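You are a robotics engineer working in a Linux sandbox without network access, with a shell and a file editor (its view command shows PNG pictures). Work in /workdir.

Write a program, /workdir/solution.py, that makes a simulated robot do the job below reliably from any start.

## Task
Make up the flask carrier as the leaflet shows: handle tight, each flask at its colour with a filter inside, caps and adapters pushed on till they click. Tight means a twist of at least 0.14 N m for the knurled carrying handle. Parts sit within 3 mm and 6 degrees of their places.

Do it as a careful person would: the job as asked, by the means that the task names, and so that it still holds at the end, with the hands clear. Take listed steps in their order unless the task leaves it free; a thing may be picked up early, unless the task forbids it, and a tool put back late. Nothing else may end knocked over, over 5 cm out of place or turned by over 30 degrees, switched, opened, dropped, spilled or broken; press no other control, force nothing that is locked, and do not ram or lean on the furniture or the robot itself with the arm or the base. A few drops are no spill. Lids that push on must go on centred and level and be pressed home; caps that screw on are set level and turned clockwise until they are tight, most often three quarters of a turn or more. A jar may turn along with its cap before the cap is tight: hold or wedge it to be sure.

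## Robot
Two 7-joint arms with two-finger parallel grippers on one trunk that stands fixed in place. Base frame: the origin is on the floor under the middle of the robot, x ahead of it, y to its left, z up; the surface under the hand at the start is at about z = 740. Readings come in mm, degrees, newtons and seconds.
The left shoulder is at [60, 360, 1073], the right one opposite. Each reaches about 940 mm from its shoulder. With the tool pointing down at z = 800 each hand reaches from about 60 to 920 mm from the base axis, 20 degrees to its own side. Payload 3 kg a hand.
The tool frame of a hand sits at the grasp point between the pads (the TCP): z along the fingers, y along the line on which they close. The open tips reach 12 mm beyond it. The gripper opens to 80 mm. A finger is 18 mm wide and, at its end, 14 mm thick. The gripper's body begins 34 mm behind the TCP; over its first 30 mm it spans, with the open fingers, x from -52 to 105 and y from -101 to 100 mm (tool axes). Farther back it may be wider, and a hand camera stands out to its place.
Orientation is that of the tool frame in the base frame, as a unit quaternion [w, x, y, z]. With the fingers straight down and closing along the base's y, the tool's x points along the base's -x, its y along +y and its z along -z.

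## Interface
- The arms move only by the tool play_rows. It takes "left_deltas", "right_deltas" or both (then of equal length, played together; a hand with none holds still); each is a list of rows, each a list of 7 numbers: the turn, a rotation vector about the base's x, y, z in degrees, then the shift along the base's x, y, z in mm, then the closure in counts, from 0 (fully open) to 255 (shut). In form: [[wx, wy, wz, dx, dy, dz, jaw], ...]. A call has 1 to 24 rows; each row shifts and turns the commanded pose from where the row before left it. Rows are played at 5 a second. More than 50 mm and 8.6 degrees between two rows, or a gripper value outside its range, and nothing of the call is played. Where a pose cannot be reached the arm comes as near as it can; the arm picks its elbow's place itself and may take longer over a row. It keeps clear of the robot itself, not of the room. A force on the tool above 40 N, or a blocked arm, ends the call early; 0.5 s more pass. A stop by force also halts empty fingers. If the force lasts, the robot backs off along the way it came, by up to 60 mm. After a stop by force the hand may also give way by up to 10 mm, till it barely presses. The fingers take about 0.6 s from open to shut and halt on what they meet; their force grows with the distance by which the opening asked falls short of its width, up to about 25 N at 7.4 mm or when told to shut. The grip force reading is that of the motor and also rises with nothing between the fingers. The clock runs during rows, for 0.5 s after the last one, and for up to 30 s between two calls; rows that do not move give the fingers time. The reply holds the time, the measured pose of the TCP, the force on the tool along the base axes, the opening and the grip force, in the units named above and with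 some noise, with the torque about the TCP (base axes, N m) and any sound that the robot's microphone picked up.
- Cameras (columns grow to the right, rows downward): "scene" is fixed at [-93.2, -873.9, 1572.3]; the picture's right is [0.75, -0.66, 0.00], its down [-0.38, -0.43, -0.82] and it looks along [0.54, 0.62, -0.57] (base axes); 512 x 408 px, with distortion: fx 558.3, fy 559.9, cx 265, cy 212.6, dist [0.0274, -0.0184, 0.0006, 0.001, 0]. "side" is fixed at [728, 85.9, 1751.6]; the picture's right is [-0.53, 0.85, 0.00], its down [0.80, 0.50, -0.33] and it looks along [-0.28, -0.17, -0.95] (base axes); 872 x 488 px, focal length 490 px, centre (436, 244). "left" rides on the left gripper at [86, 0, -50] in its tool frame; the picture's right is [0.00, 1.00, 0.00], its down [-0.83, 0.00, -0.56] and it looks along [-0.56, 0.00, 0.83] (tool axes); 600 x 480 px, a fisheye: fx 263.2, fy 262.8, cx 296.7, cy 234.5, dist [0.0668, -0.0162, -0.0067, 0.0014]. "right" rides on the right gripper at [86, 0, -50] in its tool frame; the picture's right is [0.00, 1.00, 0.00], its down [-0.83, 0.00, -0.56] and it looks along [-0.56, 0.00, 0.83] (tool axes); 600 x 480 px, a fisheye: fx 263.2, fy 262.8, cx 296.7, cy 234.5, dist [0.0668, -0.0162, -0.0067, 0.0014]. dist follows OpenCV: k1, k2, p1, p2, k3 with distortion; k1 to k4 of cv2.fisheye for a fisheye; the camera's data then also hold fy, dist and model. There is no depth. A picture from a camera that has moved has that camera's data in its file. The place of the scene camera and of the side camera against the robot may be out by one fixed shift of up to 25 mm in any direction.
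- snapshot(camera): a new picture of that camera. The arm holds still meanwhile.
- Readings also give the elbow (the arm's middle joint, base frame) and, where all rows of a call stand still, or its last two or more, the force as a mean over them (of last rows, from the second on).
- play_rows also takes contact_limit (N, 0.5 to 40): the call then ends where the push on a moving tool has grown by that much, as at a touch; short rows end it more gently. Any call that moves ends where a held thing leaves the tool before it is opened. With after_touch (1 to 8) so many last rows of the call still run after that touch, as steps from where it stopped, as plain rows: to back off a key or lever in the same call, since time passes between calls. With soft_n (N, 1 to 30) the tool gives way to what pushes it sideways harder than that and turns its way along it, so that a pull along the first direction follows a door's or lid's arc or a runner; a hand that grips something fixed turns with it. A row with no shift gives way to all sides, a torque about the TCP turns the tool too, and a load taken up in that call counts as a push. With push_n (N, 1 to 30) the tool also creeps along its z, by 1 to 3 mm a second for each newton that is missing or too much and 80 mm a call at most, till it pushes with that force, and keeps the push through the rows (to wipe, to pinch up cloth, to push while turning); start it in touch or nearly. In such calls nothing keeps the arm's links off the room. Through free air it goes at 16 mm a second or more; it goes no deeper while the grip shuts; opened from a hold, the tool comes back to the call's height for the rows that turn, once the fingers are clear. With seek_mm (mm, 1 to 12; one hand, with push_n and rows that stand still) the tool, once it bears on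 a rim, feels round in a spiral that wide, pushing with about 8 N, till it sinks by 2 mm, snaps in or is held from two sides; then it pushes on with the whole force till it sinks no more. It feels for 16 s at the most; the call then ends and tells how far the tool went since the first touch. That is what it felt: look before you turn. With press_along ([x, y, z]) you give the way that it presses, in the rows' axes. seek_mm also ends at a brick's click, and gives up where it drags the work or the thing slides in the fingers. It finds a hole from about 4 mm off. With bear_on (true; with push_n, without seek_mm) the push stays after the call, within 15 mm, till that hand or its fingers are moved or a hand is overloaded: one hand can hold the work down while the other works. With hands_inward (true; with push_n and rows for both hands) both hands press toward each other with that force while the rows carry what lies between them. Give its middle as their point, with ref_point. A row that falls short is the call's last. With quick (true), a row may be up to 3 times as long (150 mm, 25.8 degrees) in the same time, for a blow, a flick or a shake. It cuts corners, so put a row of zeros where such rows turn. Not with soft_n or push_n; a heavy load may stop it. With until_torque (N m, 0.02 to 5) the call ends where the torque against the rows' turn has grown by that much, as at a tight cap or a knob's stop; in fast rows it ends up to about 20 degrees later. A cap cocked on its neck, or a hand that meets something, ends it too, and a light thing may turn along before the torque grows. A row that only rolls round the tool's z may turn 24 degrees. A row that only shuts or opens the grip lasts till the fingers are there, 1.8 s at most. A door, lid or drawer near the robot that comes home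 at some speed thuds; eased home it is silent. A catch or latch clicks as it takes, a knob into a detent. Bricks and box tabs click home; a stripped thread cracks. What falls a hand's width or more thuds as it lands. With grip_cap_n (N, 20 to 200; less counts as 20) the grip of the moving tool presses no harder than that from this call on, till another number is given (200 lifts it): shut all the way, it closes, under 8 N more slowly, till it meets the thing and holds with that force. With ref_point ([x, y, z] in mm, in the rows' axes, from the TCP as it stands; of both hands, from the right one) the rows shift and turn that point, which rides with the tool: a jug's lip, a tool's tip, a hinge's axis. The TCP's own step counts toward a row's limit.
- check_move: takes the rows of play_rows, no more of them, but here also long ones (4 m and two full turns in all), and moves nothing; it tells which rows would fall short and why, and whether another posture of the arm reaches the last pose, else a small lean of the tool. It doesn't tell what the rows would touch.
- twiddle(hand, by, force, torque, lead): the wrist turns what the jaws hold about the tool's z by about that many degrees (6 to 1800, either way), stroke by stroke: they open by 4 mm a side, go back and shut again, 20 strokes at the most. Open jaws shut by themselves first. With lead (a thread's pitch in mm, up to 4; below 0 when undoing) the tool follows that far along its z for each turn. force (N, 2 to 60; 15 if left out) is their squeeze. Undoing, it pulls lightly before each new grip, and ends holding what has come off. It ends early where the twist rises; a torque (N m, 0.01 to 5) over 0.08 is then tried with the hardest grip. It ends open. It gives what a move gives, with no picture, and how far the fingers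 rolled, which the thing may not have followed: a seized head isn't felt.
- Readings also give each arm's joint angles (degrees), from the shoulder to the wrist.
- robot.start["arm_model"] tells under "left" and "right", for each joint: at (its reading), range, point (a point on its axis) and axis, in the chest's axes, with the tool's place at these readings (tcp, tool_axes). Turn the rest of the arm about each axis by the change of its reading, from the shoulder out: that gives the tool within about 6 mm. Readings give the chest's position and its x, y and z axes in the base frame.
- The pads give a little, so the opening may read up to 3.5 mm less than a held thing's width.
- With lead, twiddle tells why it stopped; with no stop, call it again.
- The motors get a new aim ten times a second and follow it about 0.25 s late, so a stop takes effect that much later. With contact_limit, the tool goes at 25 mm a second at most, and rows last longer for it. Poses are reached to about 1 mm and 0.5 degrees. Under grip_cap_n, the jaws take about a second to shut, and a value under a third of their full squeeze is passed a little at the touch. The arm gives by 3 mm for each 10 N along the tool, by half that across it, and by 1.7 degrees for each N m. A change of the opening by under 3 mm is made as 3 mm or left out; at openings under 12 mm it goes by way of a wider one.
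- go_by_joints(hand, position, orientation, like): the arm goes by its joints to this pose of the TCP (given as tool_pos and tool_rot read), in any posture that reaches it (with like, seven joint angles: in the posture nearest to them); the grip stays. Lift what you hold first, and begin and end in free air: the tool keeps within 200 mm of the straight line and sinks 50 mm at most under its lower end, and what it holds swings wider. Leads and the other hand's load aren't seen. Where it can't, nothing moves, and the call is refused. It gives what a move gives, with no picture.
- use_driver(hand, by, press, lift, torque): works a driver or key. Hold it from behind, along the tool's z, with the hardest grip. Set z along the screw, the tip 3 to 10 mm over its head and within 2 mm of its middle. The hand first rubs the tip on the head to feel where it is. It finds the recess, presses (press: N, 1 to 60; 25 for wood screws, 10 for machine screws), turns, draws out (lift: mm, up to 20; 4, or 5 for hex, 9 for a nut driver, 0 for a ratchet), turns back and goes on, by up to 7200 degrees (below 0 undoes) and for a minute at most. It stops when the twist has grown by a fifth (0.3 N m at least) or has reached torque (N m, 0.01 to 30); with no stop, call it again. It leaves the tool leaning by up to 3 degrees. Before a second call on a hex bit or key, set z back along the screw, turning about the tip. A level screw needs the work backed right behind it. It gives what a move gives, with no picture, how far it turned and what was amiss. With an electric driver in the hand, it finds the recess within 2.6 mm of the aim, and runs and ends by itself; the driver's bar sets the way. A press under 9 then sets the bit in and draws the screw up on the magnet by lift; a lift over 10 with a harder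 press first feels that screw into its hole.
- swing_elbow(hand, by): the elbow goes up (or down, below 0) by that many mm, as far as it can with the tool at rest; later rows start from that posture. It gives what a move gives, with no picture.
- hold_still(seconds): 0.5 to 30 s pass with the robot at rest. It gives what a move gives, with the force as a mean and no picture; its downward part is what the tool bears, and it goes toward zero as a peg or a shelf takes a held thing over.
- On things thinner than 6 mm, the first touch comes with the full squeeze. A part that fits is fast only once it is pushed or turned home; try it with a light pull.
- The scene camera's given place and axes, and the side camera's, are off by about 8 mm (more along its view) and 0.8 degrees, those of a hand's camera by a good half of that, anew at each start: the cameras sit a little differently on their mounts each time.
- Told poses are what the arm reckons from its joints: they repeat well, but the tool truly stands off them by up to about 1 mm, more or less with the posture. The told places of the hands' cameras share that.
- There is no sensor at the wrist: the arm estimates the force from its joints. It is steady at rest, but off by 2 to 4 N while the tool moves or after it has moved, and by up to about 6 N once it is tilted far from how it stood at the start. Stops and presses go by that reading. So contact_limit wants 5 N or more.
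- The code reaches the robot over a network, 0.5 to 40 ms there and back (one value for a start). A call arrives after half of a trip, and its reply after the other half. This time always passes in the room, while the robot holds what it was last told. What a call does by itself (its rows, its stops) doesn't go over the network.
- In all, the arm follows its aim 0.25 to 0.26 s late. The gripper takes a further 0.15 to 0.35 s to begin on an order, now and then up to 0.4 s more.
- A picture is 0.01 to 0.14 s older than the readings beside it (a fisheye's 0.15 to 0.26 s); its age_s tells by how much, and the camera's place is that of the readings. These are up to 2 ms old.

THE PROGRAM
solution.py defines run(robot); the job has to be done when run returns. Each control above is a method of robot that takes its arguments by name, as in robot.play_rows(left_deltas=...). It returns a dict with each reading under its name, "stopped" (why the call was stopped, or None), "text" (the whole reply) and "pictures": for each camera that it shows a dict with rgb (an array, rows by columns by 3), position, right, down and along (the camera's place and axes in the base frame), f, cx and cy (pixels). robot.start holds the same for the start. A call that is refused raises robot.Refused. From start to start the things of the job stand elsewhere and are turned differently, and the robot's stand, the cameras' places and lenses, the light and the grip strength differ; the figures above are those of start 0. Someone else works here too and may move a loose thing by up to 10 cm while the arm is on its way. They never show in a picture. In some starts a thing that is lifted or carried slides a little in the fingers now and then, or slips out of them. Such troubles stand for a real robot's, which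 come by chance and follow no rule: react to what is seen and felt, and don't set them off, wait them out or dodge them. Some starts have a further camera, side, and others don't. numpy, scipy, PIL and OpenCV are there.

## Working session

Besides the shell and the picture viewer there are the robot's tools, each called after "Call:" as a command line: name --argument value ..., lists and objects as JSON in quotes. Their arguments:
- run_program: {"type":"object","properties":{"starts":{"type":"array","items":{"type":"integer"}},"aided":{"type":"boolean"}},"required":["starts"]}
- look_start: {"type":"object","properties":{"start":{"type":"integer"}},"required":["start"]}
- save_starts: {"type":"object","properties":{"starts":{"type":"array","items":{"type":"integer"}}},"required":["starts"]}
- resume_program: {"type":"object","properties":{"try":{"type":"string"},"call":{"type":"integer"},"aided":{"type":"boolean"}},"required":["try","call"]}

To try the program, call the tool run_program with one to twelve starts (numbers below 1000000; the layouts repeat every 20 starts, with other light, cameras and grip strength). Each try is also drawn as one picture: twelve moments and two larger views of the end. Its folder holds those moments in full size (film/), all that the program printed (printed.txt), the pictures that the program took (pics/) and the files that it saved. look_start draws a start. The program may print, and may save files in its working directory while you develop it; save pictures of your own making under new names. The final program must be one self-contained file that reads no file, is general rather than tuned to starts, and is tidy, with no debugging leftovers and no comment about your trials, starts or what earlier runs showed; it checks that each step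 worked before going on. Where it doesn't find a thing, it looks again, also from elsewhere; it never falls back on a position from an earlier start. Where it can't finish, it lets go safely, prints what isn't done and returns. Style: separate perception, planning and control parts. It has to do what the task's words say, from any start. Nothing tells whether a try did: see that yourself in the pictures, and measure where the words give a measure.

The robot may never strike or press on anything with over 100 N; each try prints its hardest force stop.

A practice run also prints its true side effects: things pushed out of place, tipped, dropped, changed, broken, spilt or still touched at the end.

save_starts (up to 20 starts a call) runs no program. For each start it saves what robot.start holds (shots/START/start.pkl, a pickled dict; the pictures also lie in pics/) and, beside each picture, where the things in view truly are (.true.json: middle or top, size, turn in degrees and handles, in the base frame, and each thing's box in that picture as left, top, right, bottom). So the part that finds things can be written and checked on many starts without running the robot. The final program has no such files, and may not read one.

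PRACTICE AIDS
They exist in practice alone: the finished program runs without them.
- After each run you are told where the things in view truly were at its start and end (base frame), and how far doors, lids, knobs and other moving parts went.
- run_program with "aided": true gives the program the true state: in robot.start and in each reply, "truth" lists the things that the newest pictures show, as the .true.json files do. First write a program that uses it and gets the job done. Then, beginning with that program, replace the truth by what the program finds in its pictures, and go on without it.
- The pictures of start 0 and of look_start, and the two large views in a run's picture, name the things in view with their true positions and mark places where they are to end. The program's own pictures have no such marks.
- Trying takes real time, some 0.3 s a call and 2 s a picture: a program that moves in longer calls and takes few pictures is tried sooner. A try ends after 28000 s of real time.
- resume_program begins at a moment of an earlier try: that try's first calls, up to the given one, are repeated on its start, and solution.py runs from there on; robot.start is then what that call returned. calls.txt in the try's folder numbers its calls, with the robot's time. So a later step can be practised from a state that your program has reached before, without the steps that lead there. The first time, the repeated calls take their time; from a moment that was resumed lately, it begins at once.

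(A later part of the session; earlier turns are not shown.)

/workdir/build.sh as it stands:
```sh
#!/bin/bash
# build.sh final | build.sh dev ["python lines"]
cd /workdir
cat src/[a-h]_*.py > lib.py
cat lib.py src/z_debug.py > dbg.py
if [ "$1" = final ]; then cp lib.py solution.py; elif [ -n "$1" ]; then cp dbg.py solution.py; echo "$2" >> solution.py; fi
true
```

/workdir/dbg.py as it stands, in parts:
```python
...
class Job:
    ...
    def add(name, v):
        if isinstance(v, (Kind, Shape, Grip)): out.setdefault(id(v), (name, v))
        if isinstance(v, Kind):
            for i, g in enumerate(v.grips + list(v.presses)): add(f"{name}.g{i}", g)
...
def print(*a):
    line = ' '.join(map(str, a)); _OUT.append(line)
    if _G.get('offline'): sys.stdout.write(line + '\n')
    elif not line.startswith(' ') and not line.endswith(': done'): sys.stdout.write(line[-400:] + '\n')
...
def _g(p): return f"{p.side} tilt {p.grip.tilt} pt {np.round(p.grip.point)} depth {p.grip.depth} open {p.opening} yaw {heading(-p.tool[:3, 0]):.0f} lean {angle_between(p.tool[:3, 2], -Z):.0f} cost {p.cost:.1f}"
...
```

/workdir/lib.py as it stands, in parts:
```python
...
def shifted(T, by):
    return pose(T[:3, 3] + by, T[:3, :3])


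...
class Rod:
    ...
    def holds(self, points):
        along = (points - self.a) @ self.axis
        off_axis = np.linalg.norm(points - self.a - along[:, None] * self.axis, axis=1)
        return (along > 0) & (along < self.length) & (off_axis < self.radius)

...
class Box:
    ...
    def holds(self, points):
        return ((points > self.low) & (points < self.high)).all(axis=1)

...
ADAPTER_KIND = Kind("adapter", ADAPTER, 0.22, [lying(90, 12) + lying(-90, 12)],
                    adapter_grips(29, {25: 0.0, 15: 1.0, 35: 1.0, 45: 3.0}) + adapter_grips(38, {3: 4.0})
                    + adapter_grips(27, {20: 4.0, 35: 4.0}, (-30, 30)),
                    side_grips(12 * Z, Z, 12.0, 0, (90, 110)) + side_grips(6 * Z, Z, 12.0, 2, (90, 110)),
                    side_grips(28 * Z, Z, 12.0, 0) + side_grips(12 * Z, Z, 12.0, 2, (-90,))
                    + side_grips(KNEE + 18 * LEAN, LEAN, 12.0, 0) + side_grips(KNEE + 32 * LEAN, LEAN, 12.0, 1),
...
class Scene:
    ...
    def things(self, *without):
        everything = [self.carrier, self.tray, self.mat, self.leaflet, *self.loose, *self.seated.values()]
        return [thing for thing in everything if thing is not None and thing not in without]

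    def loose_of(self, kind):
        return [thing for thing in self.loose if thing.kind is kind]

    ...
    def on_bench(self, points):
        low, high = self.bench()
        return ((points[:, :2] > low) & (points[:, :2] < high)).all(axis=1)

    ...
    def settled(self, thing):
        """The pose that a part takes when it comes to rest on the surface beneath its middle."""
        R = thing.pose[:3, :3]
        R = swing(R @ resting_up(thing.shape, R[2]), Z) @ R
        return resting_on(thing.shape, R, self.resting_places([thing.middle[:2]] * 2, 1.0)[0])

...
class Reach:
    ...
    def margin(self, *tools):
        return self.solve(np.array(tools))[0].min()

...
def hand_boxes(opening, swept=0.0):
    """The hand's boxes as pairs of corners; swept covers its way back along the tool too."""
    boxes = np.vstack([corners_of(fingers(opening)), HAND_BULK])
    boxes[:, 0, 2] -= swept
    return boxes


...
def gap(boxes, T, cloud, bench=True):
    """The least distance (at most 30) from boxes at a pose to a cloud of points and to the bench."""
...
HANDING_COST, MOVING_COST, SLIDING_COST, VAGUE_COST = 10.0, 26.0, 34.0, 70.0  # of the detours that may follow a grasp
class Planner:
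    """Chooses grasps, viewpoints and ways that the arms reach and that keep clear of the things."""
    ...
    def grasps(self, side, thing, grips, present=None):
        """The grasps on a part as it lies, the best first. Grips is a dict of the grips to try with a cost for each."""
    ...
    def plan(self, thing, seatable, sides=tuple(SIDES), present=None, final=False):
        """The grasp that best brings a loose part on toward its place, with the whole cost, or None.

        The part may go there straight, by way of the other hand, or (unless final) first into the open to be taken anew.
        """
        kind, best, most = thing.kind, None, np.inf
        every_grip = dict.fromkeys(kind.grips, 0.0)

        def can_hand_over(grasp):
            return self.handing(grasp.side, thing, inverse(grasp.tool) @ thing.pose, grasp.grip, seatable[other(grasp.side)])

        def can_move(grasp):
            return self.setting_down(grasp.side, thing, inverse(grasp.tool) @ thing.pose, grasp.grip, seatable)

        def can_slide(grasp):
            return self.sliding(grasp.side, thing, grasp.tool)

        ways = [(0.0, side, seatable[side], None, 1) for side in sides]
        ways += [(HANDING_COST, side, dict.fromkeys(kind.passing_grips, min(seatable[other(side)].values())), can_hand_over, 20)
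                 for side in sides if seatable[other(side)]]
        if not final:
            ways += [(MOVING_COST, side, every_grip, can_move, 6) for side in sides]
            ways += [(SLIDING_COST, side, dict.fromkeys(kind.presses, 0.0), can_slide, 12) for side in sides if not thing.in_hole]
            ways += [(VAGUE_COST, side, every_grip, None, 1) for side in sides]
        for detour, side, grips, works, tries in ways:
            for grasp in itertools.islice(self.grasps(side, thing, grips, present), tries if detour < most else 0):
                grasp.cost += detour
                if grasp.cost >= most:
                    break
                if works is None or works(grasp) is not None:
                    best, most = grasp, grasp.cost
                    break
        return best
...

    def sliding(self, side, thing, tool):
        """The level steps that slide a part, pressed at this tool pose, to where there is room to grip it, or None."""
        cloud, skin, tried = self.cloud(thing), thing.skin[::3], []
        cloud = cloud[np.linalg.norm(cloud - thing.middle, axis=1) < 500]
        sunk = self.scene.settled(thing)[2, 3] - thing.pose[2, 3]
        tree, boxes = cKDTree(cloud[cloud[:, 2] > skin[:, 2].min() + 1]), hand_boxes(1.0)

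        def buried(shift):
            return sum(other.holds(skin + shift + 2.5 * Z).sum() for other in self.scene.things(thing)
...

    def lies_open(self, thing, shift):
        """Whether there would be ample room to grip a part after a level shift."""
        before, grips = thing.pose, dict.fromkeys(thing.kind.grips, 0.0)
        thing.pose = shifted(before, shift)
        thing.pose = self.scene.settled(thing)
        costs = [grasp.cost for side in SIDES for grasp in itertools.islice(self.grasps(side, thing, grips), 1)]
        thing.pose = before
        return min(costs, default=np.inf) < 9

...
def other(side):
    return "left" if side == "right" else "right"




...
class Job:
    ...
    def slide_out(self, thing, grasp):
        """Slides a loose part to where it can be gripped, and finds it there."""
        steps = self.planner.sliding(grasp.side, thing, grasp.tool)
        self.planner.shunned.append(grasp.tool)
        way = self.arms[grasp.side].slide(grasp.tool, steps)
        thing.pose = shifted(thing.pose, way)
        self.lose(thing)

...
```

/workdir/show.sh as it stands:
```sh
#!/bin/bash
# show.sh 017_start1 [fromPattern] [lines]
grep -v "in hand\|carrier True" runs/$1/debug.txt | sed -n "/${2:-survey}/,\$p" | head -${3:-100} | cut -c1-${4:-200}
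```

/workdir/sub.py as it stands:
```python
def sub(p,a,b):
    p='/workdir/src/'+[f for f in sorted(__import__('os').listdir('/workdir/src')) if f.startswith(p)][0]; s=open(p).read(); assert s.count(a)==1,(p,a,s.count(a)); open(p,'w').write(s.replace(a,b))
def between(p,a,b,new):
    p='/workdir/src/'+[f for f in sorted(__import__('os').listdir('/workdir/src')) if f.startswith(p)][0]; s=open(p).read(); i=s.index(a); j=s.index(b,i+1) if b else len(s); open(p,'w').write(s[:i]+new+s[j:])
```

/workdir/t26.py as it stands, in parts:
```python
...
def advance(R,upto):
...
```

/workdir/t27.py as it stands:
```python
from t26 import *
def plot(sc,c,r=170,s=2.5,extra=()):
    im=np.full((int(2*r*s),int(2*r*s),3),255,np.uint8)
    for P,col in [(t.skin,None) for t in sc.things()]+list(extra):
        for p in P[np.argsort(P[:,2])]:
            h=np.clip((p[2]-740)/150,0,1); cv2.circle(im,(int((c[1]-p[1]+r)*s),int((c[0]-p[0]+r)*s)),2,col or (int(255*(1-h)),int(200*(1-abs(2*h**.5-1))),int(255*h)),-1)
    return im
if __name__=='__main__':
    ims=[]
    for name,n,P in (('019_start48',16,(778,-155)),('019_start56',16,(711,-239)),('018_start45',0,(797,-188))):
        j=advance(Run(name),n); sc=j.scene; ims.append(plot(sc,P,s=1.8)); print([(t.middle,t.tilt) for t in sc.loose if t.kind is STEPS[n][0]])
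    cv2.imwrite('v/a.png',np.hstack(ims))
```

```bash
cd /workdir; cat > e2.py <<'E'
from sub import *
between('e_','    def sliding(','    def lies_open(','''    def slides(self, side, thing, tool):
        """Yields the ways along which a part that is pressed at this tool pose can be slid, the easiest first.

        Each has its cost, the room round the part at its end, and its level steps.
        """
        cloud, skin, boxes = self.cloud(thing), thing.skin[::3], hand_boxes(1.0)
        cloud = cloud[np.linalg.norm(cloud - thing.middle, axis=1) < 500]
        tool = shifted(tool, min(0.0, (self.scene.settled(thing) - thing.pose)[2, 3]) * Z)
        tree = cKDTree(cloud[cloud[:, 2] > skin[:, 2].min() + 1])

        def buried(shift):
            return sum(other.holds(skin + shift + 2.5 * Z).sum() for other in self.scene.things(thing)
                       if np.linalg.norm(other.middle - thing.middle - shift) < other.shape.reach + thing.shape.reach)

        def passable(shift):
            return (self.scene.on_bench(skin + shift).all() and self.arms[side].reach.margin(shifted(tool, shift)) > -1
                    and gap(boxes, shifted(tool, shift), cloud, False) > least_gap and buried(shift) <= most_buried)

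        least_gap, most_buried = min(4.0, gap(boxes, tool, cloud, False) - 0.5), buried(0 * Z)
        queue, seen = [(0.0, (0, 0), np.empty((0, 3)))], {(0, 0)}
        while queue:
            cost, cell, steps = heapq.heappop(queue)
            free = tree.query(skin + steps.sum(axis=0))[0].min()
            yield cost, free, steps
            for step in itertools.product((-1, 0, 1), repeat=2):
                onward, way = tuple(np.add(cell, step)), np.vstack([steps, (8.0 * step[0], 8.0 * step[1], 0)])
                if onward not in seen and np.hypot(*onward) < 30:
                    seen.add(onward)
                    if passable(way.sum(axis=0)):
                        heapq.heappush(queue, (cost + np.linalg.norm(way[-1]) * (1 + 12 / (free + 2)), onward, way))

    def sliding(self, side, thing, tool):
        """The level steps that slide a pressed part to where it can be gripped, or None."""
        tried = [0 * Z]
        for cost, free, steps in self.slides(side, thing, tool):
            if free > max(10, 30 - cost / 20) and np.linalg.norm(tried - steps.sum(axis=0), axis=1).min() > 24:
                tried.append(steps.sum(axis=0))
                if self.lies_open(thing, tried[-1]):
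                    return steps
                if len(tried) > 12:
                    break
        return None

    def loosening(self, side, thing, tool):
        """The level steps that slide a pressed part to where it has the most room, or None if that is hardly more."""
        ways = list(itertools.islice(self.slides(side, thing, tool), 300))
        _, free, steps = max(ways, key=lambda way: way[1] - way[0] / 40)
        return steps if free > ways[0][1] + 6 else None

''')
sub('e_','''        ways = [(0.0, side''','''        def can_loosen(grasp):
            return self.loosening(grasp.side, thing, grasp.tool)

        ways = [(0.0, side''')
sub('e_','''            ways += [(SLIDING_COST, side, dict.fromkeys(kind.presses, 0.0), can_slide, 12) for side in sides if not thing.in_hole]
            ways += [(VAGUE_COST, side, every_grip, None, 1) for side in sides]
''','''            ways += [(SLIDING_COST, side, every_press, can_slide, 12) for side in sides]
            ways += [(VAGUE_COST, side, every_grip, None, 1) for side in sides]
            ways += [(VAGUE_COST + 10, side, every_press, can_loosen, 12) for side in sides]
''')
sub('e_','''        every_grip = dict.fromkeys(kind.grips, 0.0)
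''','''        every_grip, every_press = dict.fromkeys(kind.grips, 0.0), dict.fromkeys(() if thing.in_hole else kind.presses, 0.0)
''')
sub('g_','''        steps = self.planner.sliding(grasp.side, thing, grasp.tool)
''','''        steps = self.planner.sliding(grasp.side, thing, grasp.tool)
        steps = self.planner.loosening(grasp.side, thing, grasp.tool) if steps is None else steps
''')
E
python3 e2.py; ./build.sh; cat > t29.py <<'E'
from t27 import *
import time
j=advance(Run('019_start48'),16); sc=j.scene; p=j.planner; th=sc.loose_of(ADAPTER_KIND)[0]
old=Planner.lies_open
def lo(s,t,sh):
    r=old(s,t,sh); print('   open?',sh,r); return r
Planner.lies_open=lo
for g in itertools.islice(p.grasps('right',th,dict.fromkeys(ADAPTER_KIND.presses,0)),4):
    t=time.time(); print(dbg._g(g)); r=p.sliding('right',th,g.tool); print(r is not None and np.cumsum(r,0)[:,:2].tolist(), time.time()-t, p.loosening('right',th,g.tool))
E
OMP_NUM_THREADS=1 python3 t29.py
```

```text
right tilt 15 pt [ 0.  0. 25.] depth 0.0 open 1.0 yaw 70 lean 15 cost 6.0
False 0.15543317794799805 None
right tilt 15 pt [ 0.  0. 25.] depth 0.0 open 1.0 yaw 90 lean 15 cost 7.0
False 0.12865829467773438 None
right tilt 0 pt [ 0. 16. 63.] depth 0.0 open 1.0 yaw -10 lean 0 cost 7.2
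   open? [  40. -168.    0.] False
   open? [  32. -192.    0.] True
[[8.0, -8.0], [16.0, -16.0], [24.0, -24.0], [32.0, -32.0], [32.0, -40.0], [32.0, -48.0], [32.0, -56.0], [32.0, -64.0], [32.0, -72.0], [32.0, -80.0], [32.0, -88.0], [32.0, -96.0], [32.0, -104.0], [32.0, -112.0], [32.0, -120.0], [32.0, -128.0], [32.0, -136.0], [32.0, -144.0], [32.0, -152.0], [32.0, -160.0], [32.0, -168.0], [32.0, -176.0], [32.0, -184.0], [32.0, -192.0]] 1.3067286014556885 [[ 8. -8.  0.]
 [ 8. -8.  0.]
 [ 8. -8.  0.]
 [ 8. -8.  0.]
 [ 0. -8.  0.]
 [ 0. -8.  0.]
 [ 0. -8.  0.]
 [ 0. -8.  0.]
 [ 0. -8.  0.]
 [ 0. -8.  0.]
 [ 0. -8.  0.]
 [ 0. -8.  0.]
 [ 0. -8.  0.]
 [ 0. -8.  0.]
 [ 0. -8.  0.]
 [ 0. -8.  0.]
 [ 0. -8.  0.]
 [ 0. -8.  0.]
 [ 0. -8.  0.]
 [ 0. -8.  0.]
 [ 0. -8.  0.]
 [ 0. -8.  0.]
 [ 0. -8.  0.]
 [ 0. -8.  0.]
 [ 0. -8.  0.]
 [ 0. -8.  0.]
 [ 0. -8.  0.]
 [ 8. -8.  0.]
 [ 8. -8.  0.]]
right tilt 0 pt [ 0. 16. 63.] depth 0.0 open 1.0 yaw -30 lean 0 cost 8.7
False 0.2001934051513672 None
```

```bash
cd /workdir; ./build.sh dev "pass"
```

```text
(no output)
```

Call:
run_program --starts '[48,56,45,42]' --aided true

```text
start 48: the program ran to its end; ended at 2159 s after 1336 calls; force stops 1, the hardest at 40 N; side effects: none; picture: runs/022_start48/film.png
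truly, at the start (base frame, mm): flask carrier middle [654.0, 8.0, 758.0], turned -41.0 degrees; red-taped flask middle [816.0, 284.0, 793.0], turned 19.0 degrees; white filter insert middle [545.0, -169.0, 753.0], turned -90.0 degrees; blue-taped flask middle [686.0, 342.0, 799.0], turned -90.0 degrees; white filter insert middle [545.0, -240.0, 753.0], turned -90.0 degrees; yellow-taped flask middle [752.0, 258.0, 799.0], turned -90.0 degrees; white filter insert middle [605.0, -169.0, 753.0], turned -90.0 degrees; green-taped flask middle [686.0, 258.0, 799.0], turned -90.0 degrees; white filter insert middle [567.0, -291.0, 750.0], turned -41.0 degrees; knurled carrying handle middle [762.0, -205.0, 824.0], turned -90.0 degrees; brown rubber cap middle [548.0, 342.0, 769.0], turned -90.0 degrees; angled steel adapter middle [680.0, -163.0, 790.0], turned -90.0 degrees; brown rubber cap middle [548.0, 234.0, 769.0], turned -22.0 degrees; angled steel adapter middle [680.0, -247.0, 790.0], turned -90.0 degrees; brown rubber cap middle [616.0, 342.0, 769.0], turned -90.0 degrees; angled steel adapter middle [778.0, -155.0, 751.0], turned -136.0 degrees
truly, at the end (base frame, mm): flask carrier middle [654.0, 8.0, 758.0], turned -41.0 degrees; red-taped flask middle [572.0, 79.0, 801.0], turned -17.0 degrees; white filter insert middle [573.0, 79.0, 854.0], turned -59.0 degrees; blue-taped flask middle [618.0, 40.0, 801.0], turned -131.0 degrees; white filter insert middle [691.0, -23.0, 854.0], turned -131.0 degrees; yellow-taped flask middle [691.0, -23.0, 801.0], turned -117.0 degrees; white filter insert middle [617.0, 39.0, 854.0], turned -85.0 degrees; green-taped flask middle [736.0, -63.0, 801.0], turned -85.0 degrees; white filter insert middle [736.0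, -63.0, 854.0], turned -118.0 degrees; knurled carrying handle middle [654.0, 8.0, 834.0], turned -71.0 degrees; brown rubber cap middle [618.0, 40.0, 863.0], turned -131.0 degrees; angled steel adapter middle [629.0, 54.0, 911.0], turned -40.0 degrees; brown rubber cap middle [572.0, 79.0, 863.0], turned -34.0 degrees; angled steel adapter middle [584.0, 93.0, 911.0], turned -40.0 degrees; brown rubber cap middle [736.0, -63.0, 863.0], turned -11.0 degrees; angled steel adapter middle [663.0, -383.0, 749.0], turned -6.0 degrees
blue flask at blue: the carrier was not where it had been
cap at yellow: the carrier was not where it had been
cap at yellow: the carrier was not where it had been
cap at yellow: the carrier was not where it had been
cap at yellow: the carrier was not where it had been
cap at yellow: the carrier was not where it had been
cap at yellow: the carrier was not where it had been
cap at yellow: the right arm did not get there: stopped in row 17 (right hand): the held thing left the tool; the commanded pose is now the measured one
cap at yellow: the left arm did not get there: stopped in row 15 (right hand): the held thing left the tool; the commanded pose is now the measured one
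cap at yellow: the right arm did not get there: stopped in row 4 (right hand): the held thing left the tool; the commanded pose is now the measured one
cap at yellow: the right arm did not get there: stopped in row 4 (right hand): the held thing left the tool; the commanded pose is now the measured one
adapter at red: it is not fast yet
Stopping: the adapter at green could not be put in place
Not done: adapter at green

start 56: the program ran to its end; ended at 1880 s after 1125 calls; force stops 1, the hardest at 40 N; side effects: fl tube0 on the floor; picture: runs/022_start56/film.png
truly, at the start (base frame, mm): flask carrier middle [581.0, -36.0, 758.0], turned 90.0 degrees; red-taped flask middle [702.0, 242.0, 799.0], turned -90.0 degrees; white filter insert middle [495.0, -269.0, 753.0], turned -90.0 degrees; blue-taped flask middle [636.0, 242.0, 799.0], turned -90.0 degrees; white filter insert middle [495.0, -341.0, 753.0], turned -90.0 degrees; yellow-taped flask middle [702.0, 158.0, 799.0], turned -90.0 degrees; white filter insert middle [564.0, -313.0, 753.0], turned -64.0 degrees; green-taped flask middle [636.0, 158.0, 799.0], turned -90.0 degrees; white filter insert middle [631.0, -391.0, 750.0], turned 92.0 degrees; knurled carrying handle middle [712.0, -305.0, 824.0], turned -90.0 degrees; brown rubber cap middle [498.0, 242.0, 769.0], turned -90.0 degrees; angled steel adapter middle [608.0, -222.0, 753.0], turned 105.0 degrees; brown rubber cap middle [479.0, 134.0, 769.0], turned 161.0 degrees; angled steel adapter middle [630.0, -347.0, 790.0], turned -90.0 degrees; brown rubber cap middle [566.0, 242.0, 769.0], turned -90.0 degrees; angled steel adapter middle [711.0, -239.0, 752.0], turned 46.0 degrees
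truly, at the end (base frame, mm): flask carrier middle [581.0, -36.0, 758.0], turned 91.0 degrees; red-taped flask middle [581.0, -145.0, 801.0], turned -113.0 degrees; white filter insert middle [581.0, -85.0, 854.0], turned -45.0 degrees; blue-taped flask middle [582.0, -84.0, 801.0], turned 177.0 degrees; white filter insert middle [581.0, -144.0, 854.0], turned -38.0 degrees; yellow-taped flask middle [580.0, 11.0, 801.0], turned -2.0 degrees; white filter insert middle [581.0, 12.0, 854.0], turned 12.0 degrees; green-taped flask middle [580.0, 72.0, 801.0], turned -135.0 degrees; knurled carrying handle middle [581.0, -36.0, 834.0], turned -59.0 degrees; brown rubber cap middle [582.0, -84.0, 863.0], turned -149.0 degrees; angled steel adapter middle [407.0, -187.0, 9.0], turned -155.0 degrees; brown rubber cap middle [581.0, -145.0, 863.0], turned 157.0 degrees; angled steel adapter middle [563.0, -145.0, 911.0], turned 91.0 degrees; brown rubber cap middle [580.0, 11.0, 863.0], turned -149.0 degrees; angled steel adapter middle [563.0, 10.0, 911.0], turned 94.0 degrees; brown rubber cap middle [580.0, 72.0, 863.0], turned -104.0 degrees
blue flask at blue: it stuck 16 mm above its seat
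cap at red: the left arm did not get there: stopped in row 6 (left hand): the held thing left the tool; the commanded pose is now the measured one
cap at red: it is not in its place
adapter at red: it is turned by -8 degrees
adapter at green: no way to take it was found
adapter at green: no way to take it was found
adapter at green: no way to take it was found
adapter at green: no way to take it was found
adapter at green: no way to take it was found
adapter at green: no way to take it was found
adapter at green: no way to take it was found
adapter at green: no way to take it was found
adapter at green: no way to take it was found
adapter at green: no way to take it was found
adapter at green: no way to take it was found
adapter at green: the part slipped out of the hand
adapter at green: no way to take it was found
adapter at green: no way to take it was found
adapter at green: no way to take it was found
Stopping: the adapter at green could not be put in place
Not done: adapter at green

start 45: the program ran to its end; ended at 1609 s after 1134 calls; force stops 0; side effects: none; picture: runs/022_start45/film.png
truly, at the start (base frame, mm): flask carrier middle [662.0, 105.0, 758.0], turned 24.0 degrees; red-taped flask middle [754.0, 337.0, 799.0], turned -88.0 degrees; white filter insert middle [545.0, -169.0, 753.0], turned -90.0 degrees; blue-taped flask middle [688.0, 335.0, 799.0], turned -88.0 degrees; white filter insert middle [545.0, -241.0, 753.0], turned -90.0 degrees; yellow-taped flask middle [757.0, 253.0, 799.0], turned -88.0 degrees; white filter insert middle [598.0, -208.0, 753.0], turned 180.0 degrees; green-taped flask middle [691.0, 251.0, 799.0], turned -88.0 degrees; white filter insert middle [677.0, -290.0, 751.0], turned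 -30.0 degrees; knurled carrying handle middle [797.0, -189.0, 751.0], turned -19.0 degrees; brown rubber cap middle [551.0, 332.0, 769.0], turned -88.0 degrees; angled steel adapter middle [680.0, -163.0, 790.0], turned -90.0 degrees; brown rubber cap middle [553.0, 248.0, 769.0], turned -88.0 degrees; angled steel adapter middle [680.0, -247.0, 790.0], turned -90.0 degrees; brown rubber cap middle [619.0, 333.0, 769.0], turned -88.0 degrees; angled steel adapter middle [742.0, -163.0, 790.0], turned -90.0 degrees
truly, at the end (base frame, mm): flask carrier middle [662.0, 105.0, 758.0], turned 24.0 degrees; red-taped flask middle [563.0, 61.0, 801.0], turned -78.0 degrees; white filter insert middle [706.0, 124.0, 854.0], turned 86.0 degrees; blue-taped flask middle [618.0, 86.0, 801.0], turned 139.0 degrees; white filter insert middle [618.0, 85.0, 854.0], turned -66.0 degrees; yellow-taped flask middle [706.0, 124.0, 801.0], turned 25.0 degrees; white filter insert middle [563.0, 61.0, 854.0], turned -155.0 degrees; green-taped flask middle [761.0, 148.0, 801.0], turned -94.0 degrees; white filter insert middle [761.0, 148.0, 854.0], turned -69.0 degrees; knurled carrying handle middle [662.0, 105.0, 834.0], turned 13.0 degrees; brown rubber cap middle [761.0, 148.0, 863.0], turned -93.0 degrees; angled steel adapter middle [611.0, 102.0, 911.0], turned 25.0 degrees; brown rubber cap middle [706.0, 124.0, 863.0], turned -66.0 degrees; angled steel adapter middle [556.0, 78.0, 911.0], turned 25.0 degrees; brown rubber cap middle [563.0, 61.0, 863.0], turned -109.0 degrees; angled steel adapter middle [699.0, 140.0, 911.0], turned 23.0 degrees
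red flask at red: the part slipped out of the hand
adapter at yellow: it is no longer where it was seen
adapter at green: the hand touched 12 mm early
The carrier is made up.

start 42: the program ran to its end; ended at 2914 s after 1590 calls; force stops 0; side effects: none; picture: runs/022_start42/film.png
truly, at the start (base frame, mm): flask carrier middle [633.0, -36.0, 758.0], turned 28.0 degrees; red-taped flask middle [755.0, 207.0, 799.0], turned -100.0 degrees; white filter insert middle [545.0, -269.0, 753.0], turned -90.0 degrees; blue-taped flask middle [690.0, 219.0, 799.0], turned -100.0 degrees; white filter insert middle [545.0, -340.0, 753.0], turned -90.0 degrees; yellow-taped flask middle [740.0, 125.0, 799.0], turned -100.0 degrees; white filter insert middle [623.0, -239.0, 753.0], turned 100.0 degrees; green-taped flask middle [675.0, 137.0, 799.0], turned -100.0 degrees; white filter insert middle [622.0, -302.0, 753.0], turned -112.0 degrees; knurled carrying handle middle [762.0, -305.0, 824.0], turned -90.0 degrees; brown rubber cap middle [554.0, 244.0, 769.0], turned -100.0 degrees; angled steel adapter middle [722.0, -223.0, 751.0], turned 95.0 degrees; brown rubber cap middle [517.0, 114.0, 767.0], turned 134.0 degrees; angled steel adapter middle [680.0, -347.0, 790.0], turned -90.0 degrees; brown rubber cap middle [625.0, 283.0, 767.0], turned -97.0 degrees; angled steel adapter middle [807.0, -239.0, 749.0], turned -160.0 degrees
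truly, at the end (base frame, mm): flask carrier middle [633.0, -36.0, 758.0], turned 28.0 degrees; red-taped flask middle [538.0, -86.0, 801.0], turned -103.0 degrees; white filter insert middle [729.0, 15.0, 854.0], turned -36.0 degrees; blue-taped flask middle [591.0, -59.0, 801.0], turned 143.0 degrees; white filter insert middle [538.0, -86.0, 854.0], turned -61.0 degrees; yellow-taped flask middle [676.0, -14.0, 801.0], turned 50.0 degrees; white filter insert middle [591.0, -59.0, 854.0], turned 126.0 degrees; green-taped flask middle [729.0, 15.0, 801.0], turned -103.0 degrees; white filter insert middle [676.0, -14.0, 854.0], turned 72.0 degrees; knurled carrying handle middle [633.0, -36.0, 834.0], turned -63.0 degrees; brown rubber cap middle [538.0, -86.0, 863.0], turned -117.0 degrees; angled steel adapter middle [668.0, 3.0, 910.0], turned 27.0 degrees; brown rubber cap middle [676.0, -14.0, 863.0], turned -161.0 degrees; angled steel adapter middle [529.0, -70.0, 911.0], turned 30.0 degrees; brown rubber cap middle [729.0, 15.0, 863.0], turned -114.0 degrees; angled steel adapter middle [582.0, -44.0, 911.0], turned 30.0 degrees
filter at blue: the carrier was not found
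filter at blue: it stuck 9 mm above its seat
filter at blue: it stuck 8 mm above its seat
cap at red: it is no longer where it was seen
adapter at yellow: it has shifted in the hand
adapter at yellow: it is turned by 6 degrees
adapter at green: no way to take it was found
adapter at green: no way to take it was found
adapter at green: no way to take it was found
adapter at green: no way to take it was found
adapter at green: no way to take it was found
adapter at green: no way to take it was found
adapter at green: no way to take it was found
adapter at green: no way to take it was found
adapter at green: no way to take it was found
adapter at green: no way to take it was found
adapter at green: no way to take it was found
adapter at green: no way to take it was found
adapter at green: no way to take it was found
adapter at green: no way to take it was found
adapter at green: no way to take it was found
Stopping: the adapter at green could not be put in place
Not done: adapter at green
```

```bash
cd /workdir; grep -n "carrier False" runs/022_*/debug.txt | cut -c1-170; ./show.sh 022_start48 "cap at yellow" 110 190
```

```text
runs/022_start42/debug.txt:113:   #304 t506 carrier False q 0.15 yaw 28.0 at [633.4 -34.1 758. ] tilt 0.0 | err [ 0.4  1.9 -0. ] true tilt 0
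runs/022_start48/debug.txt:58:   #153 t324 carrier False q 0.14 yaw -40.9 at [654.4   7.4 758. ] tilt 0.0 | err [ 0.4 -0.6 -0. ] true tilt 0
runs/022_start48/debug.txt:208:   #555 t849 carrier False q 0.12 yaw -40.9 at [654.3   7.6 758. ] tilt 0.0 | err [ 0.3 -0.4 -0. ] true tilt 0
runs/022_start48/debug.txt:225:   #577 t881 carrier False q 0.12 yaw -40.9 at [654.1   7.9 758. ] tilt 0.0 | err [ 0.1 -0.1  0. ] true tilt 0
runs/022_start48/debug.txt:242:   #599 t912 carrier False q 0.14 yaw -40.9 at [653.9   7.6 758. ] tilt 0.0 | err [-0.1 -0.4 -0. ] true tilt 0
runs/022_start48/debug.txt:256:   #625 t953 carrier False q 0.11 yaw -40.9 at [653.8   7.6 758. ] tilt 0.0 | err [-0.2 -0.4 -0. ] true tilt 0
runs/022_start48/debug.txt:266:   #647 t984 carrier False q 0.12 yaw -40.9 at [654.3   7.6 758. ] tilt 0.0 | err [ 0.3 -0.4  0. ] true tilt 0
runs/022_start48/debug.txt:276:   #669 t1014 carrier False q 0.11 yaw -40.9 at [654.2   7.4 758. ] tilt 0.0 | err [ 0.2 -0.6  0. ] true tilt 0
   #537 t825 == state 12: cap at yellow
   #537 t825 choose 0.1s left tilt 0 pt [ 0.  0. 40.] depth 0.0 open 41.0 yaw 0 lean 0 cost 2.1
   #541 t831 confirm True q 0.43 at [616.4 342.1 768.2] tilt 0.5 | err [ 0.4  0.1 -0.8] true tilt 0
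   #549 t840 took w 21.7 F 4.5 left tilt 0 pt [ 0.  0. 40.] depth 0.0 open 41.0 yaw 0 lean 0 cost 2.1
   #553 t847 held q 0.41 moved [-0.5  0.2 -0.3] at [689.6 -25.4 930.2] tilt 0.8 | err [ 0.6 -0.4  0.2] true tilt 0
   #553 t847 support yellow flask q 0.17 at [690. -24. 801.] tilt 0.2 | err [0. 0. 0.] true tilt 0
   #555 t849 held q 0.39 moved [-0.2  0.  -0.1] at [690.7 -24.4 895.8] tilt 0.2 | err [ 0.7 -0.4 -0.2] true tilt 1
   #555 t849 carrier False q 0.12 yaw -40.9 at [654.3   7.6 758. ] tilt 0.0 | err [ 0.3 -0.4 -0. ] true tilt 0
cap at yellow: the carrier was not where it had been
   #559 t853 == state 13: cap at yellow
   #566 t866 held q 0.47 moved [-0.4  0.1 -1. ] at [ 500.9    7.5 1017.3] tilt 44.3 | err [ 0.9  0.5 -0.7] true tilt 45
   #569 t868 held q 0.51 moved [-0.1  0.1 -0.6] at [ 500.8    8.  1017.7] tilt 44.5 | err [ 0.8  1.  -0.3] true tilt 45
   #569 t868 show right tilt 90 pt [ 0.  0. 12.] depth 0 open 61.0 yaw 90 lean 45 cost 2.5
   #575 t879 held q 0.44 moved [0.3 0.1 0.4] at [690.4 -24.1 928.9] tilt 0.3 | err [ 0.4 -1.1  0.9] true tilt 1
   #575 t879 support yellow flask q 0.14 at [689.7 -23.8 801. ] tilt 0.2 | err [-0.3  0.2  0. ] true tilt 0
   #577 t881 held q 0.34 moved [-0.2  0.   0.1] at [689.5 -23.7 895.6] tilt 0.3 | err [ 0.5 -0.7  0.6] true tilt 1
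   #577 t881 carrier False q 0.12 yaw -40.9 at [654.1   7.9 758. ] tilt 0.0 | err [ 0.1 -0.1  0. ] true tilt 0
cap at yellow: the carrier was not where it had been
   #581 t884 == state 14: cap at yellow
   #588 t898 held q 0.56 moved [-0.2 -0.  -0.2] at [ 500.6    8.5 1017.9] tilt 44.4 | err [ 0.6  1.5 -0.1] true tilt 45
   #591 t899 held q 0.56 moved [-0.1 -0.1 -0.1] at [ 500.6    8.6 1018. ] tilt 44.5 | err [0.6 1.6 0. ] true tilt 45
   #591 t899 show right tilt 90 pt [ 0.  0. 12.] depth 0 open 61.0 yaw 90 lean 46 cost 2.7
   #597 t910 held q 0.51 moved [-0.4 -0.   2. ] at [689.2 -25.6 927. ] tilt 0.9 | err [ 1.2 -0.6 -1. ] true tilt 1
   #597 t910 support yellow flask q 0.15 at [689.6 -24.  801. ] tilt 0.2 | err [-0.4 -0.   0. ] true tilt 0
   #599 t912 held q 0.33 moved [-0.2  0.1 -0.1] at [689.3 -23.9 895.8] tilt 0.2 | err [ 1.3 -0.9 -0.2] true tilt 0
   #599 t912 carrier False q 0.14 yaw -40.9 at [653.9   7.6 758. ] tilt 0.0 | err [-0.1 -0.4 -0. ] true tilt 0
cap at yellow: the carrier was not where it had been
   #603 t916 == state 15: cap at yellow
   #608 t930 set_down True 0.1s at [695.7 132.1 762.7] tilt 0.0
   #608 t930 == state 16: cap at yellow
   #608 t930 choose 1.4s left tilt 0 pt [ 0.  0. 40.] depth 0.0 open 41.0 yaw -15 lean 0 cost 2.1
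   #611 t935    NEW POS brown rubber cap [694. 132. 763.] yaw -90.0 tilt 0
   #611 t935 confirm True q 0.42 at [616.3 258.1 768.2] tilt 0.4
   #619 t945 took w 21.3 F 3.2 left tilt 0 pt [ 0.  0. 40.] depth 0.0 open 41.0 yaw -15 lean 0 cost 2.1
   #623 t951 held q 0.44 moved [-0.2  0.  -0.4] at [689.6 -24.  929.2] tilt 0.3
   #623 t951 support yellow flask q 0.16 at [689.6 -24.  801. ] tilt 0.2 | err [-0.4 -0.   0. ] true tilt 0
   #625 t953 held q 0.35 moved [ 0.   0.2 -0.1] at [689.8 -24.4 896.3] tilt 0.2
   #625 t953 carrier False q 0.11 yaw -40.9 at [653.8   7.6 758. ] tilt 0.0 | err [-0.2 -0.4 -0. ] true tilt 0
cap at yellow: the carrier was not where it had been
   #629 t957 == state 17: cap at yellow
   #636 t971 held q 0.46 moved [-0.1 -0.5 -0.3] at [ 505.1    5.2 1016.7] tilt 48.5
   #639 t973 held q 0.44 moved [ 0.3  0.  -0.4] at [ 505.4    5.5 1016.8] tilt 48.1
   #639 t973 show right tilt 90 pt [ 0.  0. 12.] depth 0 open 61.0 yaw 41 lean 49 cost 2.5
   #645 t983 held q 0.45 moved [0.2 0.2 0.1] at [690.6 -24.2 929.8] tilt 0.3
   #645 t983 support yellow flask q 0.15 at [690.1 -24.1 801. ] tilt 0.2 | err [ 0.1 -0.1  0. ] true tilt 0
   #647 t984 held q 0.32 moved [0.  0.1 0. ] at [690.1 -24.2 895.8] tilt 0.1
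   #647 t984 carrier False q 0.12 yaw -40.9 at [654.3   7.6 758. ] tilt 0.0 | err [ 0.3 -0.4  0. ] true tilt 0
cap at yellow: the carrier was not where it had been
   #651 t988 == state 18: cap at yellow
   #658 t1001 held q 0.45 moved [-0.1 -0.2 -0.2] at [ 505.7    5.3 1018.5] tilt 48.5
   #661 t1003 held q 0.48 moved [0.1 0.  0.1] at [ 505.7    5.3 1018.4] tilt 48.4
   #661 t1003 show right tilt 90 pt [ 0.  0. 12.] depth 0 open 61.0 yaw 41 lean 48 cost 2.7
   #667 t1012 held q 0.50 moved [ 0.   0.2 -0.1] at [689.3 -24.  929. ] tilt 0.5
   #667 t1012 support yellow flask q 0.14 at [689.9 -24.2 801. ] tilt 0.2 | err [-0.1 -0.2  0. ] true tilt 0
   #669 t1014 held q 0.33 moved [ 0.1  0.2 -0. ] at [689.9 -24.7 895.5] tilt 0.3
   #669 t1014 carrier False q 0.11 yaw -40.9 at [654.2   7.4 758. ] tilt 0.0 | err [ 0.2 -0.6  0. ] true tilt 0
cap at yellow: the carrier was not where it had been
   #673 t1018 == state 19: cap at yellow
   #678 t1031 set_down True 0.1s at [556.  -48.8 762.7] tilt 0.0
   #678 t1031 == state 20: cap at yellow
   #678 t1031 choose 1.9s right tilt 0 pt [ 0.  0. 40.] depth 0.0 open 41.0 yaw 30 lean 0 cost 1.6
   #683 t1045 confirm True q 0.47 at [555.  -48.3 762.6] tilt 0.6
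   #691 t1055 took w 21.0 F 4.7 right tilt 0 pt [ 0.  0. 40.] depth 0.0 open 41.0 yaw 30 lean 1 cost 1.6
   #694 t1061 [play_rows] stopped=stopped in row 17 (right hand): the held thing left the tool; the commanded pose is now the measured one heard=None
cap at yellow: the right arm did not get there: stopped in row 17 (right hand): the held thing left the tool; the commanded pose is now the measured one
   #695 t1062 == state 21: cap at yellow
   #702 t1071 held q 0.52 moved [0.7 0.  0.1] at [ 500.2   -6.6 1018.2] tilt 45.6
   #705 t1073 held q 0.53 moved [ 0.3 -0.  -0. ] at [ 500.1   -6.4 1018.5] tilt 45.8
   #705 t1073 show left tilt 90 pt [ 0.  0. 12.] depth 0 open 61.0 yaw -90 lean 44 cost 2.4
   #708 t1078 [play_rows] stopped=stopped in row 15 (right hand): the held thing left the tool; the commanded pose is now the measured one heard=None
cap at yellow: the left arm did not get there: stopped in row 15 (right hand): the held thing left the tool; the commanded pose is now the measured one
   #708 t1078 == state 22: cap at yellow
   #715 t1089 held q 0.43 moved [-0.6  0.2 -0.1] at [ 501.6   -9.  1016.2] tilt 57.8
   #718 t1091 held q 0.49 moved [-0.3  0.2  0. ] at [ 501.6   -8.7 1016.5] tilt 58.3
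   #718 t1091 show left tilt 90 pt [ 0.  0. 12.] depth 0 open 61.0 yaw -88 lean 57 cost 2.4
   #723 t1098 [play_rows] stopped=stopped in row 4 (right hand): the held thing left the tool; the commanded pose is now the measured one heard=None
cap at yellow: the right arm did not get there: stopped in row 4 (right hand): the held thing left the tool; the commanded pose is now the measured one
   #724 t1099 == state 23: cap at yellow
   #726 t1101 [play_rows] stopped=stopped in row 4 (right hand): the held thing left the tool; the commanded pose is now the measured one heard=None
cap at yellow: the right arm did not get there: stopped in row 4 (right hand): the held thing left the tool; the commanded pose is now the measured one
   #727 t1102 == state 24: cap at yellow
   #732 t1109 set_down True 0.1s at [556.1 -48.1 762.7] tilt 0.0
   #732 t1109 == state 25: cap at yellow
   #732 t1109 choose 2.1s right tilt 0 pt [ 0.  0. 40.] depth 0.0 open 41.0 yaw 30 lean 0 cost 1.6
   #735 t1114 confirm True q 0.47 at [555.4 -48.1 762.6] tilt 0.5
   #743 t1124 [play_rows] stopped=stopped in row 3 (right hand): the held thing left the tool; the commanded pose is now the measured one heard=None
   #744 t1125 took w 21.3 F 3.6 right tilt 0 pt [ 0.  0. 40.] depth 0.0 open 41.0 yaw 30 lean 1 cost 1.6
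   #748 t1131 held q 0.52 moved [0.  0.1 0.1] at [690.1 -23.3 928.8] tilt 0.2
   #748 t1131 support yellow flask q 0.42 at [690.7 -24.  801. ] tilt 0.2 | err [ 0.7 -0.   0. ] true tilt 0
   #750 t1133 held q 0.44 moved [ 0.  -0.   0.1] at [690.9 -24.5 896.2] tilt 0.2
   #750 t1133 support yellow flask q 0.40 at [690.7 -24.2 801. ] tilt 0.2 | err [ 0.7 -0.2  0. ] true tilt 0
   #770 t1155 [play_rows] stopped=None heard=snap
   #773 t1159 lower 0.5 True 905.7:-1 903.9:-1 902.2:-1 900.2:1 899.3:4 896.0:-0 893.0:-0 888.4:-0 885.2:0 882.2:-1 882.0:2 881.9:3 881.7:5 881.7:7 881.6:8 880.7:11* 880.7:12 880.7:14 880.7:
   #777 t1163 seated cap True q 0.47 dz 0.1  at [691.  -23.8 862.7] tilt 0.1
   #777 t1163 == state 26: cap at green
   #777 t1163 choose 1.9s left tilt 25 pt [ 0.  0. 43.] depth 0.0 open 41.0 yaw -90 lean 25 cost 5.0
   #782 t1175 confirm True q 0.48 at [693.8 131.9 763.1] tilt 0.1 | err [-0.2 -0.1  0.1] true tilt 0
   #789 t1184 took w 21.3 F 4.0 left tilt 25 pt [ 0.  0. 43.] depth 0.0 open 41.0 yaw -90 lean 25 cost 4.2
   #793 t1190 held q 0.42 moved [-0.4  0.2 -0.2] at [737.4 -62.3 929.8] tilt 0.4 | err [ 0.4 -0.3  0.8] true tilt 0
   #793 t1190 support green flask q 0.59 at [736.5 -62.  801.2] tilt 0.6 | err [0.5 0.  0.2] true tilt 0
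   #795 t1193 held q 0.44 moved [-0.1  0.1  0. ] at [737.2 -62.  896.5] tilt 0.4 | err [1.2 0.  0.5] true tilt 1
   #795 t1193 support green flask q 0.61 at [736.7 -62.4 801.3] tilt 0.6 | err [ 0.7 -0.4  0.3] true tilt 0
   #813 t1213 [play_rows] stopped=None heard=snap
   #816 t1216 lower 1.3 True 908.5:-1 906.1:0 904.3:1 902.7:0 900.5:1 898.3:1 895.3:1 891.2:2 888.0:2 884.8:2 884.6:4 884.5:6 884.4:9 884.4:11 884.2:11 883.6:12* 883.6:13 883.6:15 883.6:10 F
   #820 t1221    NEW POS brown rubber cap [736. -63. 863.] yaw -11.0 tilt 0
   #820 t1221 seated cap True q 0.53 dz 0.2  at [737.2 -62.9 862.9] tilt 0.1 | err [ 1.2  0.1 -0.1] true tilt 0
   #820 t1221 == state 27: adapter at red
   #820 t1221 choose 8.7s right tilt 25 pt [ 0.  0. 44.] depth 0.0 open 30.0 yaw 2 lean 21 cost 2.4
   #825 t1238 confirm True q 0.45 at [ 680.1 -246.6  789.1] tilt 3.7 | err [-0.9  0.4 -0.9] true tilt 4
   #830 t1245 took w 11.5 F 42.2 right tilt 25 pt [ 0.  0. 44.] depth 0.0 open 30.0 yaw 0 lean 21 cost 2.2
```

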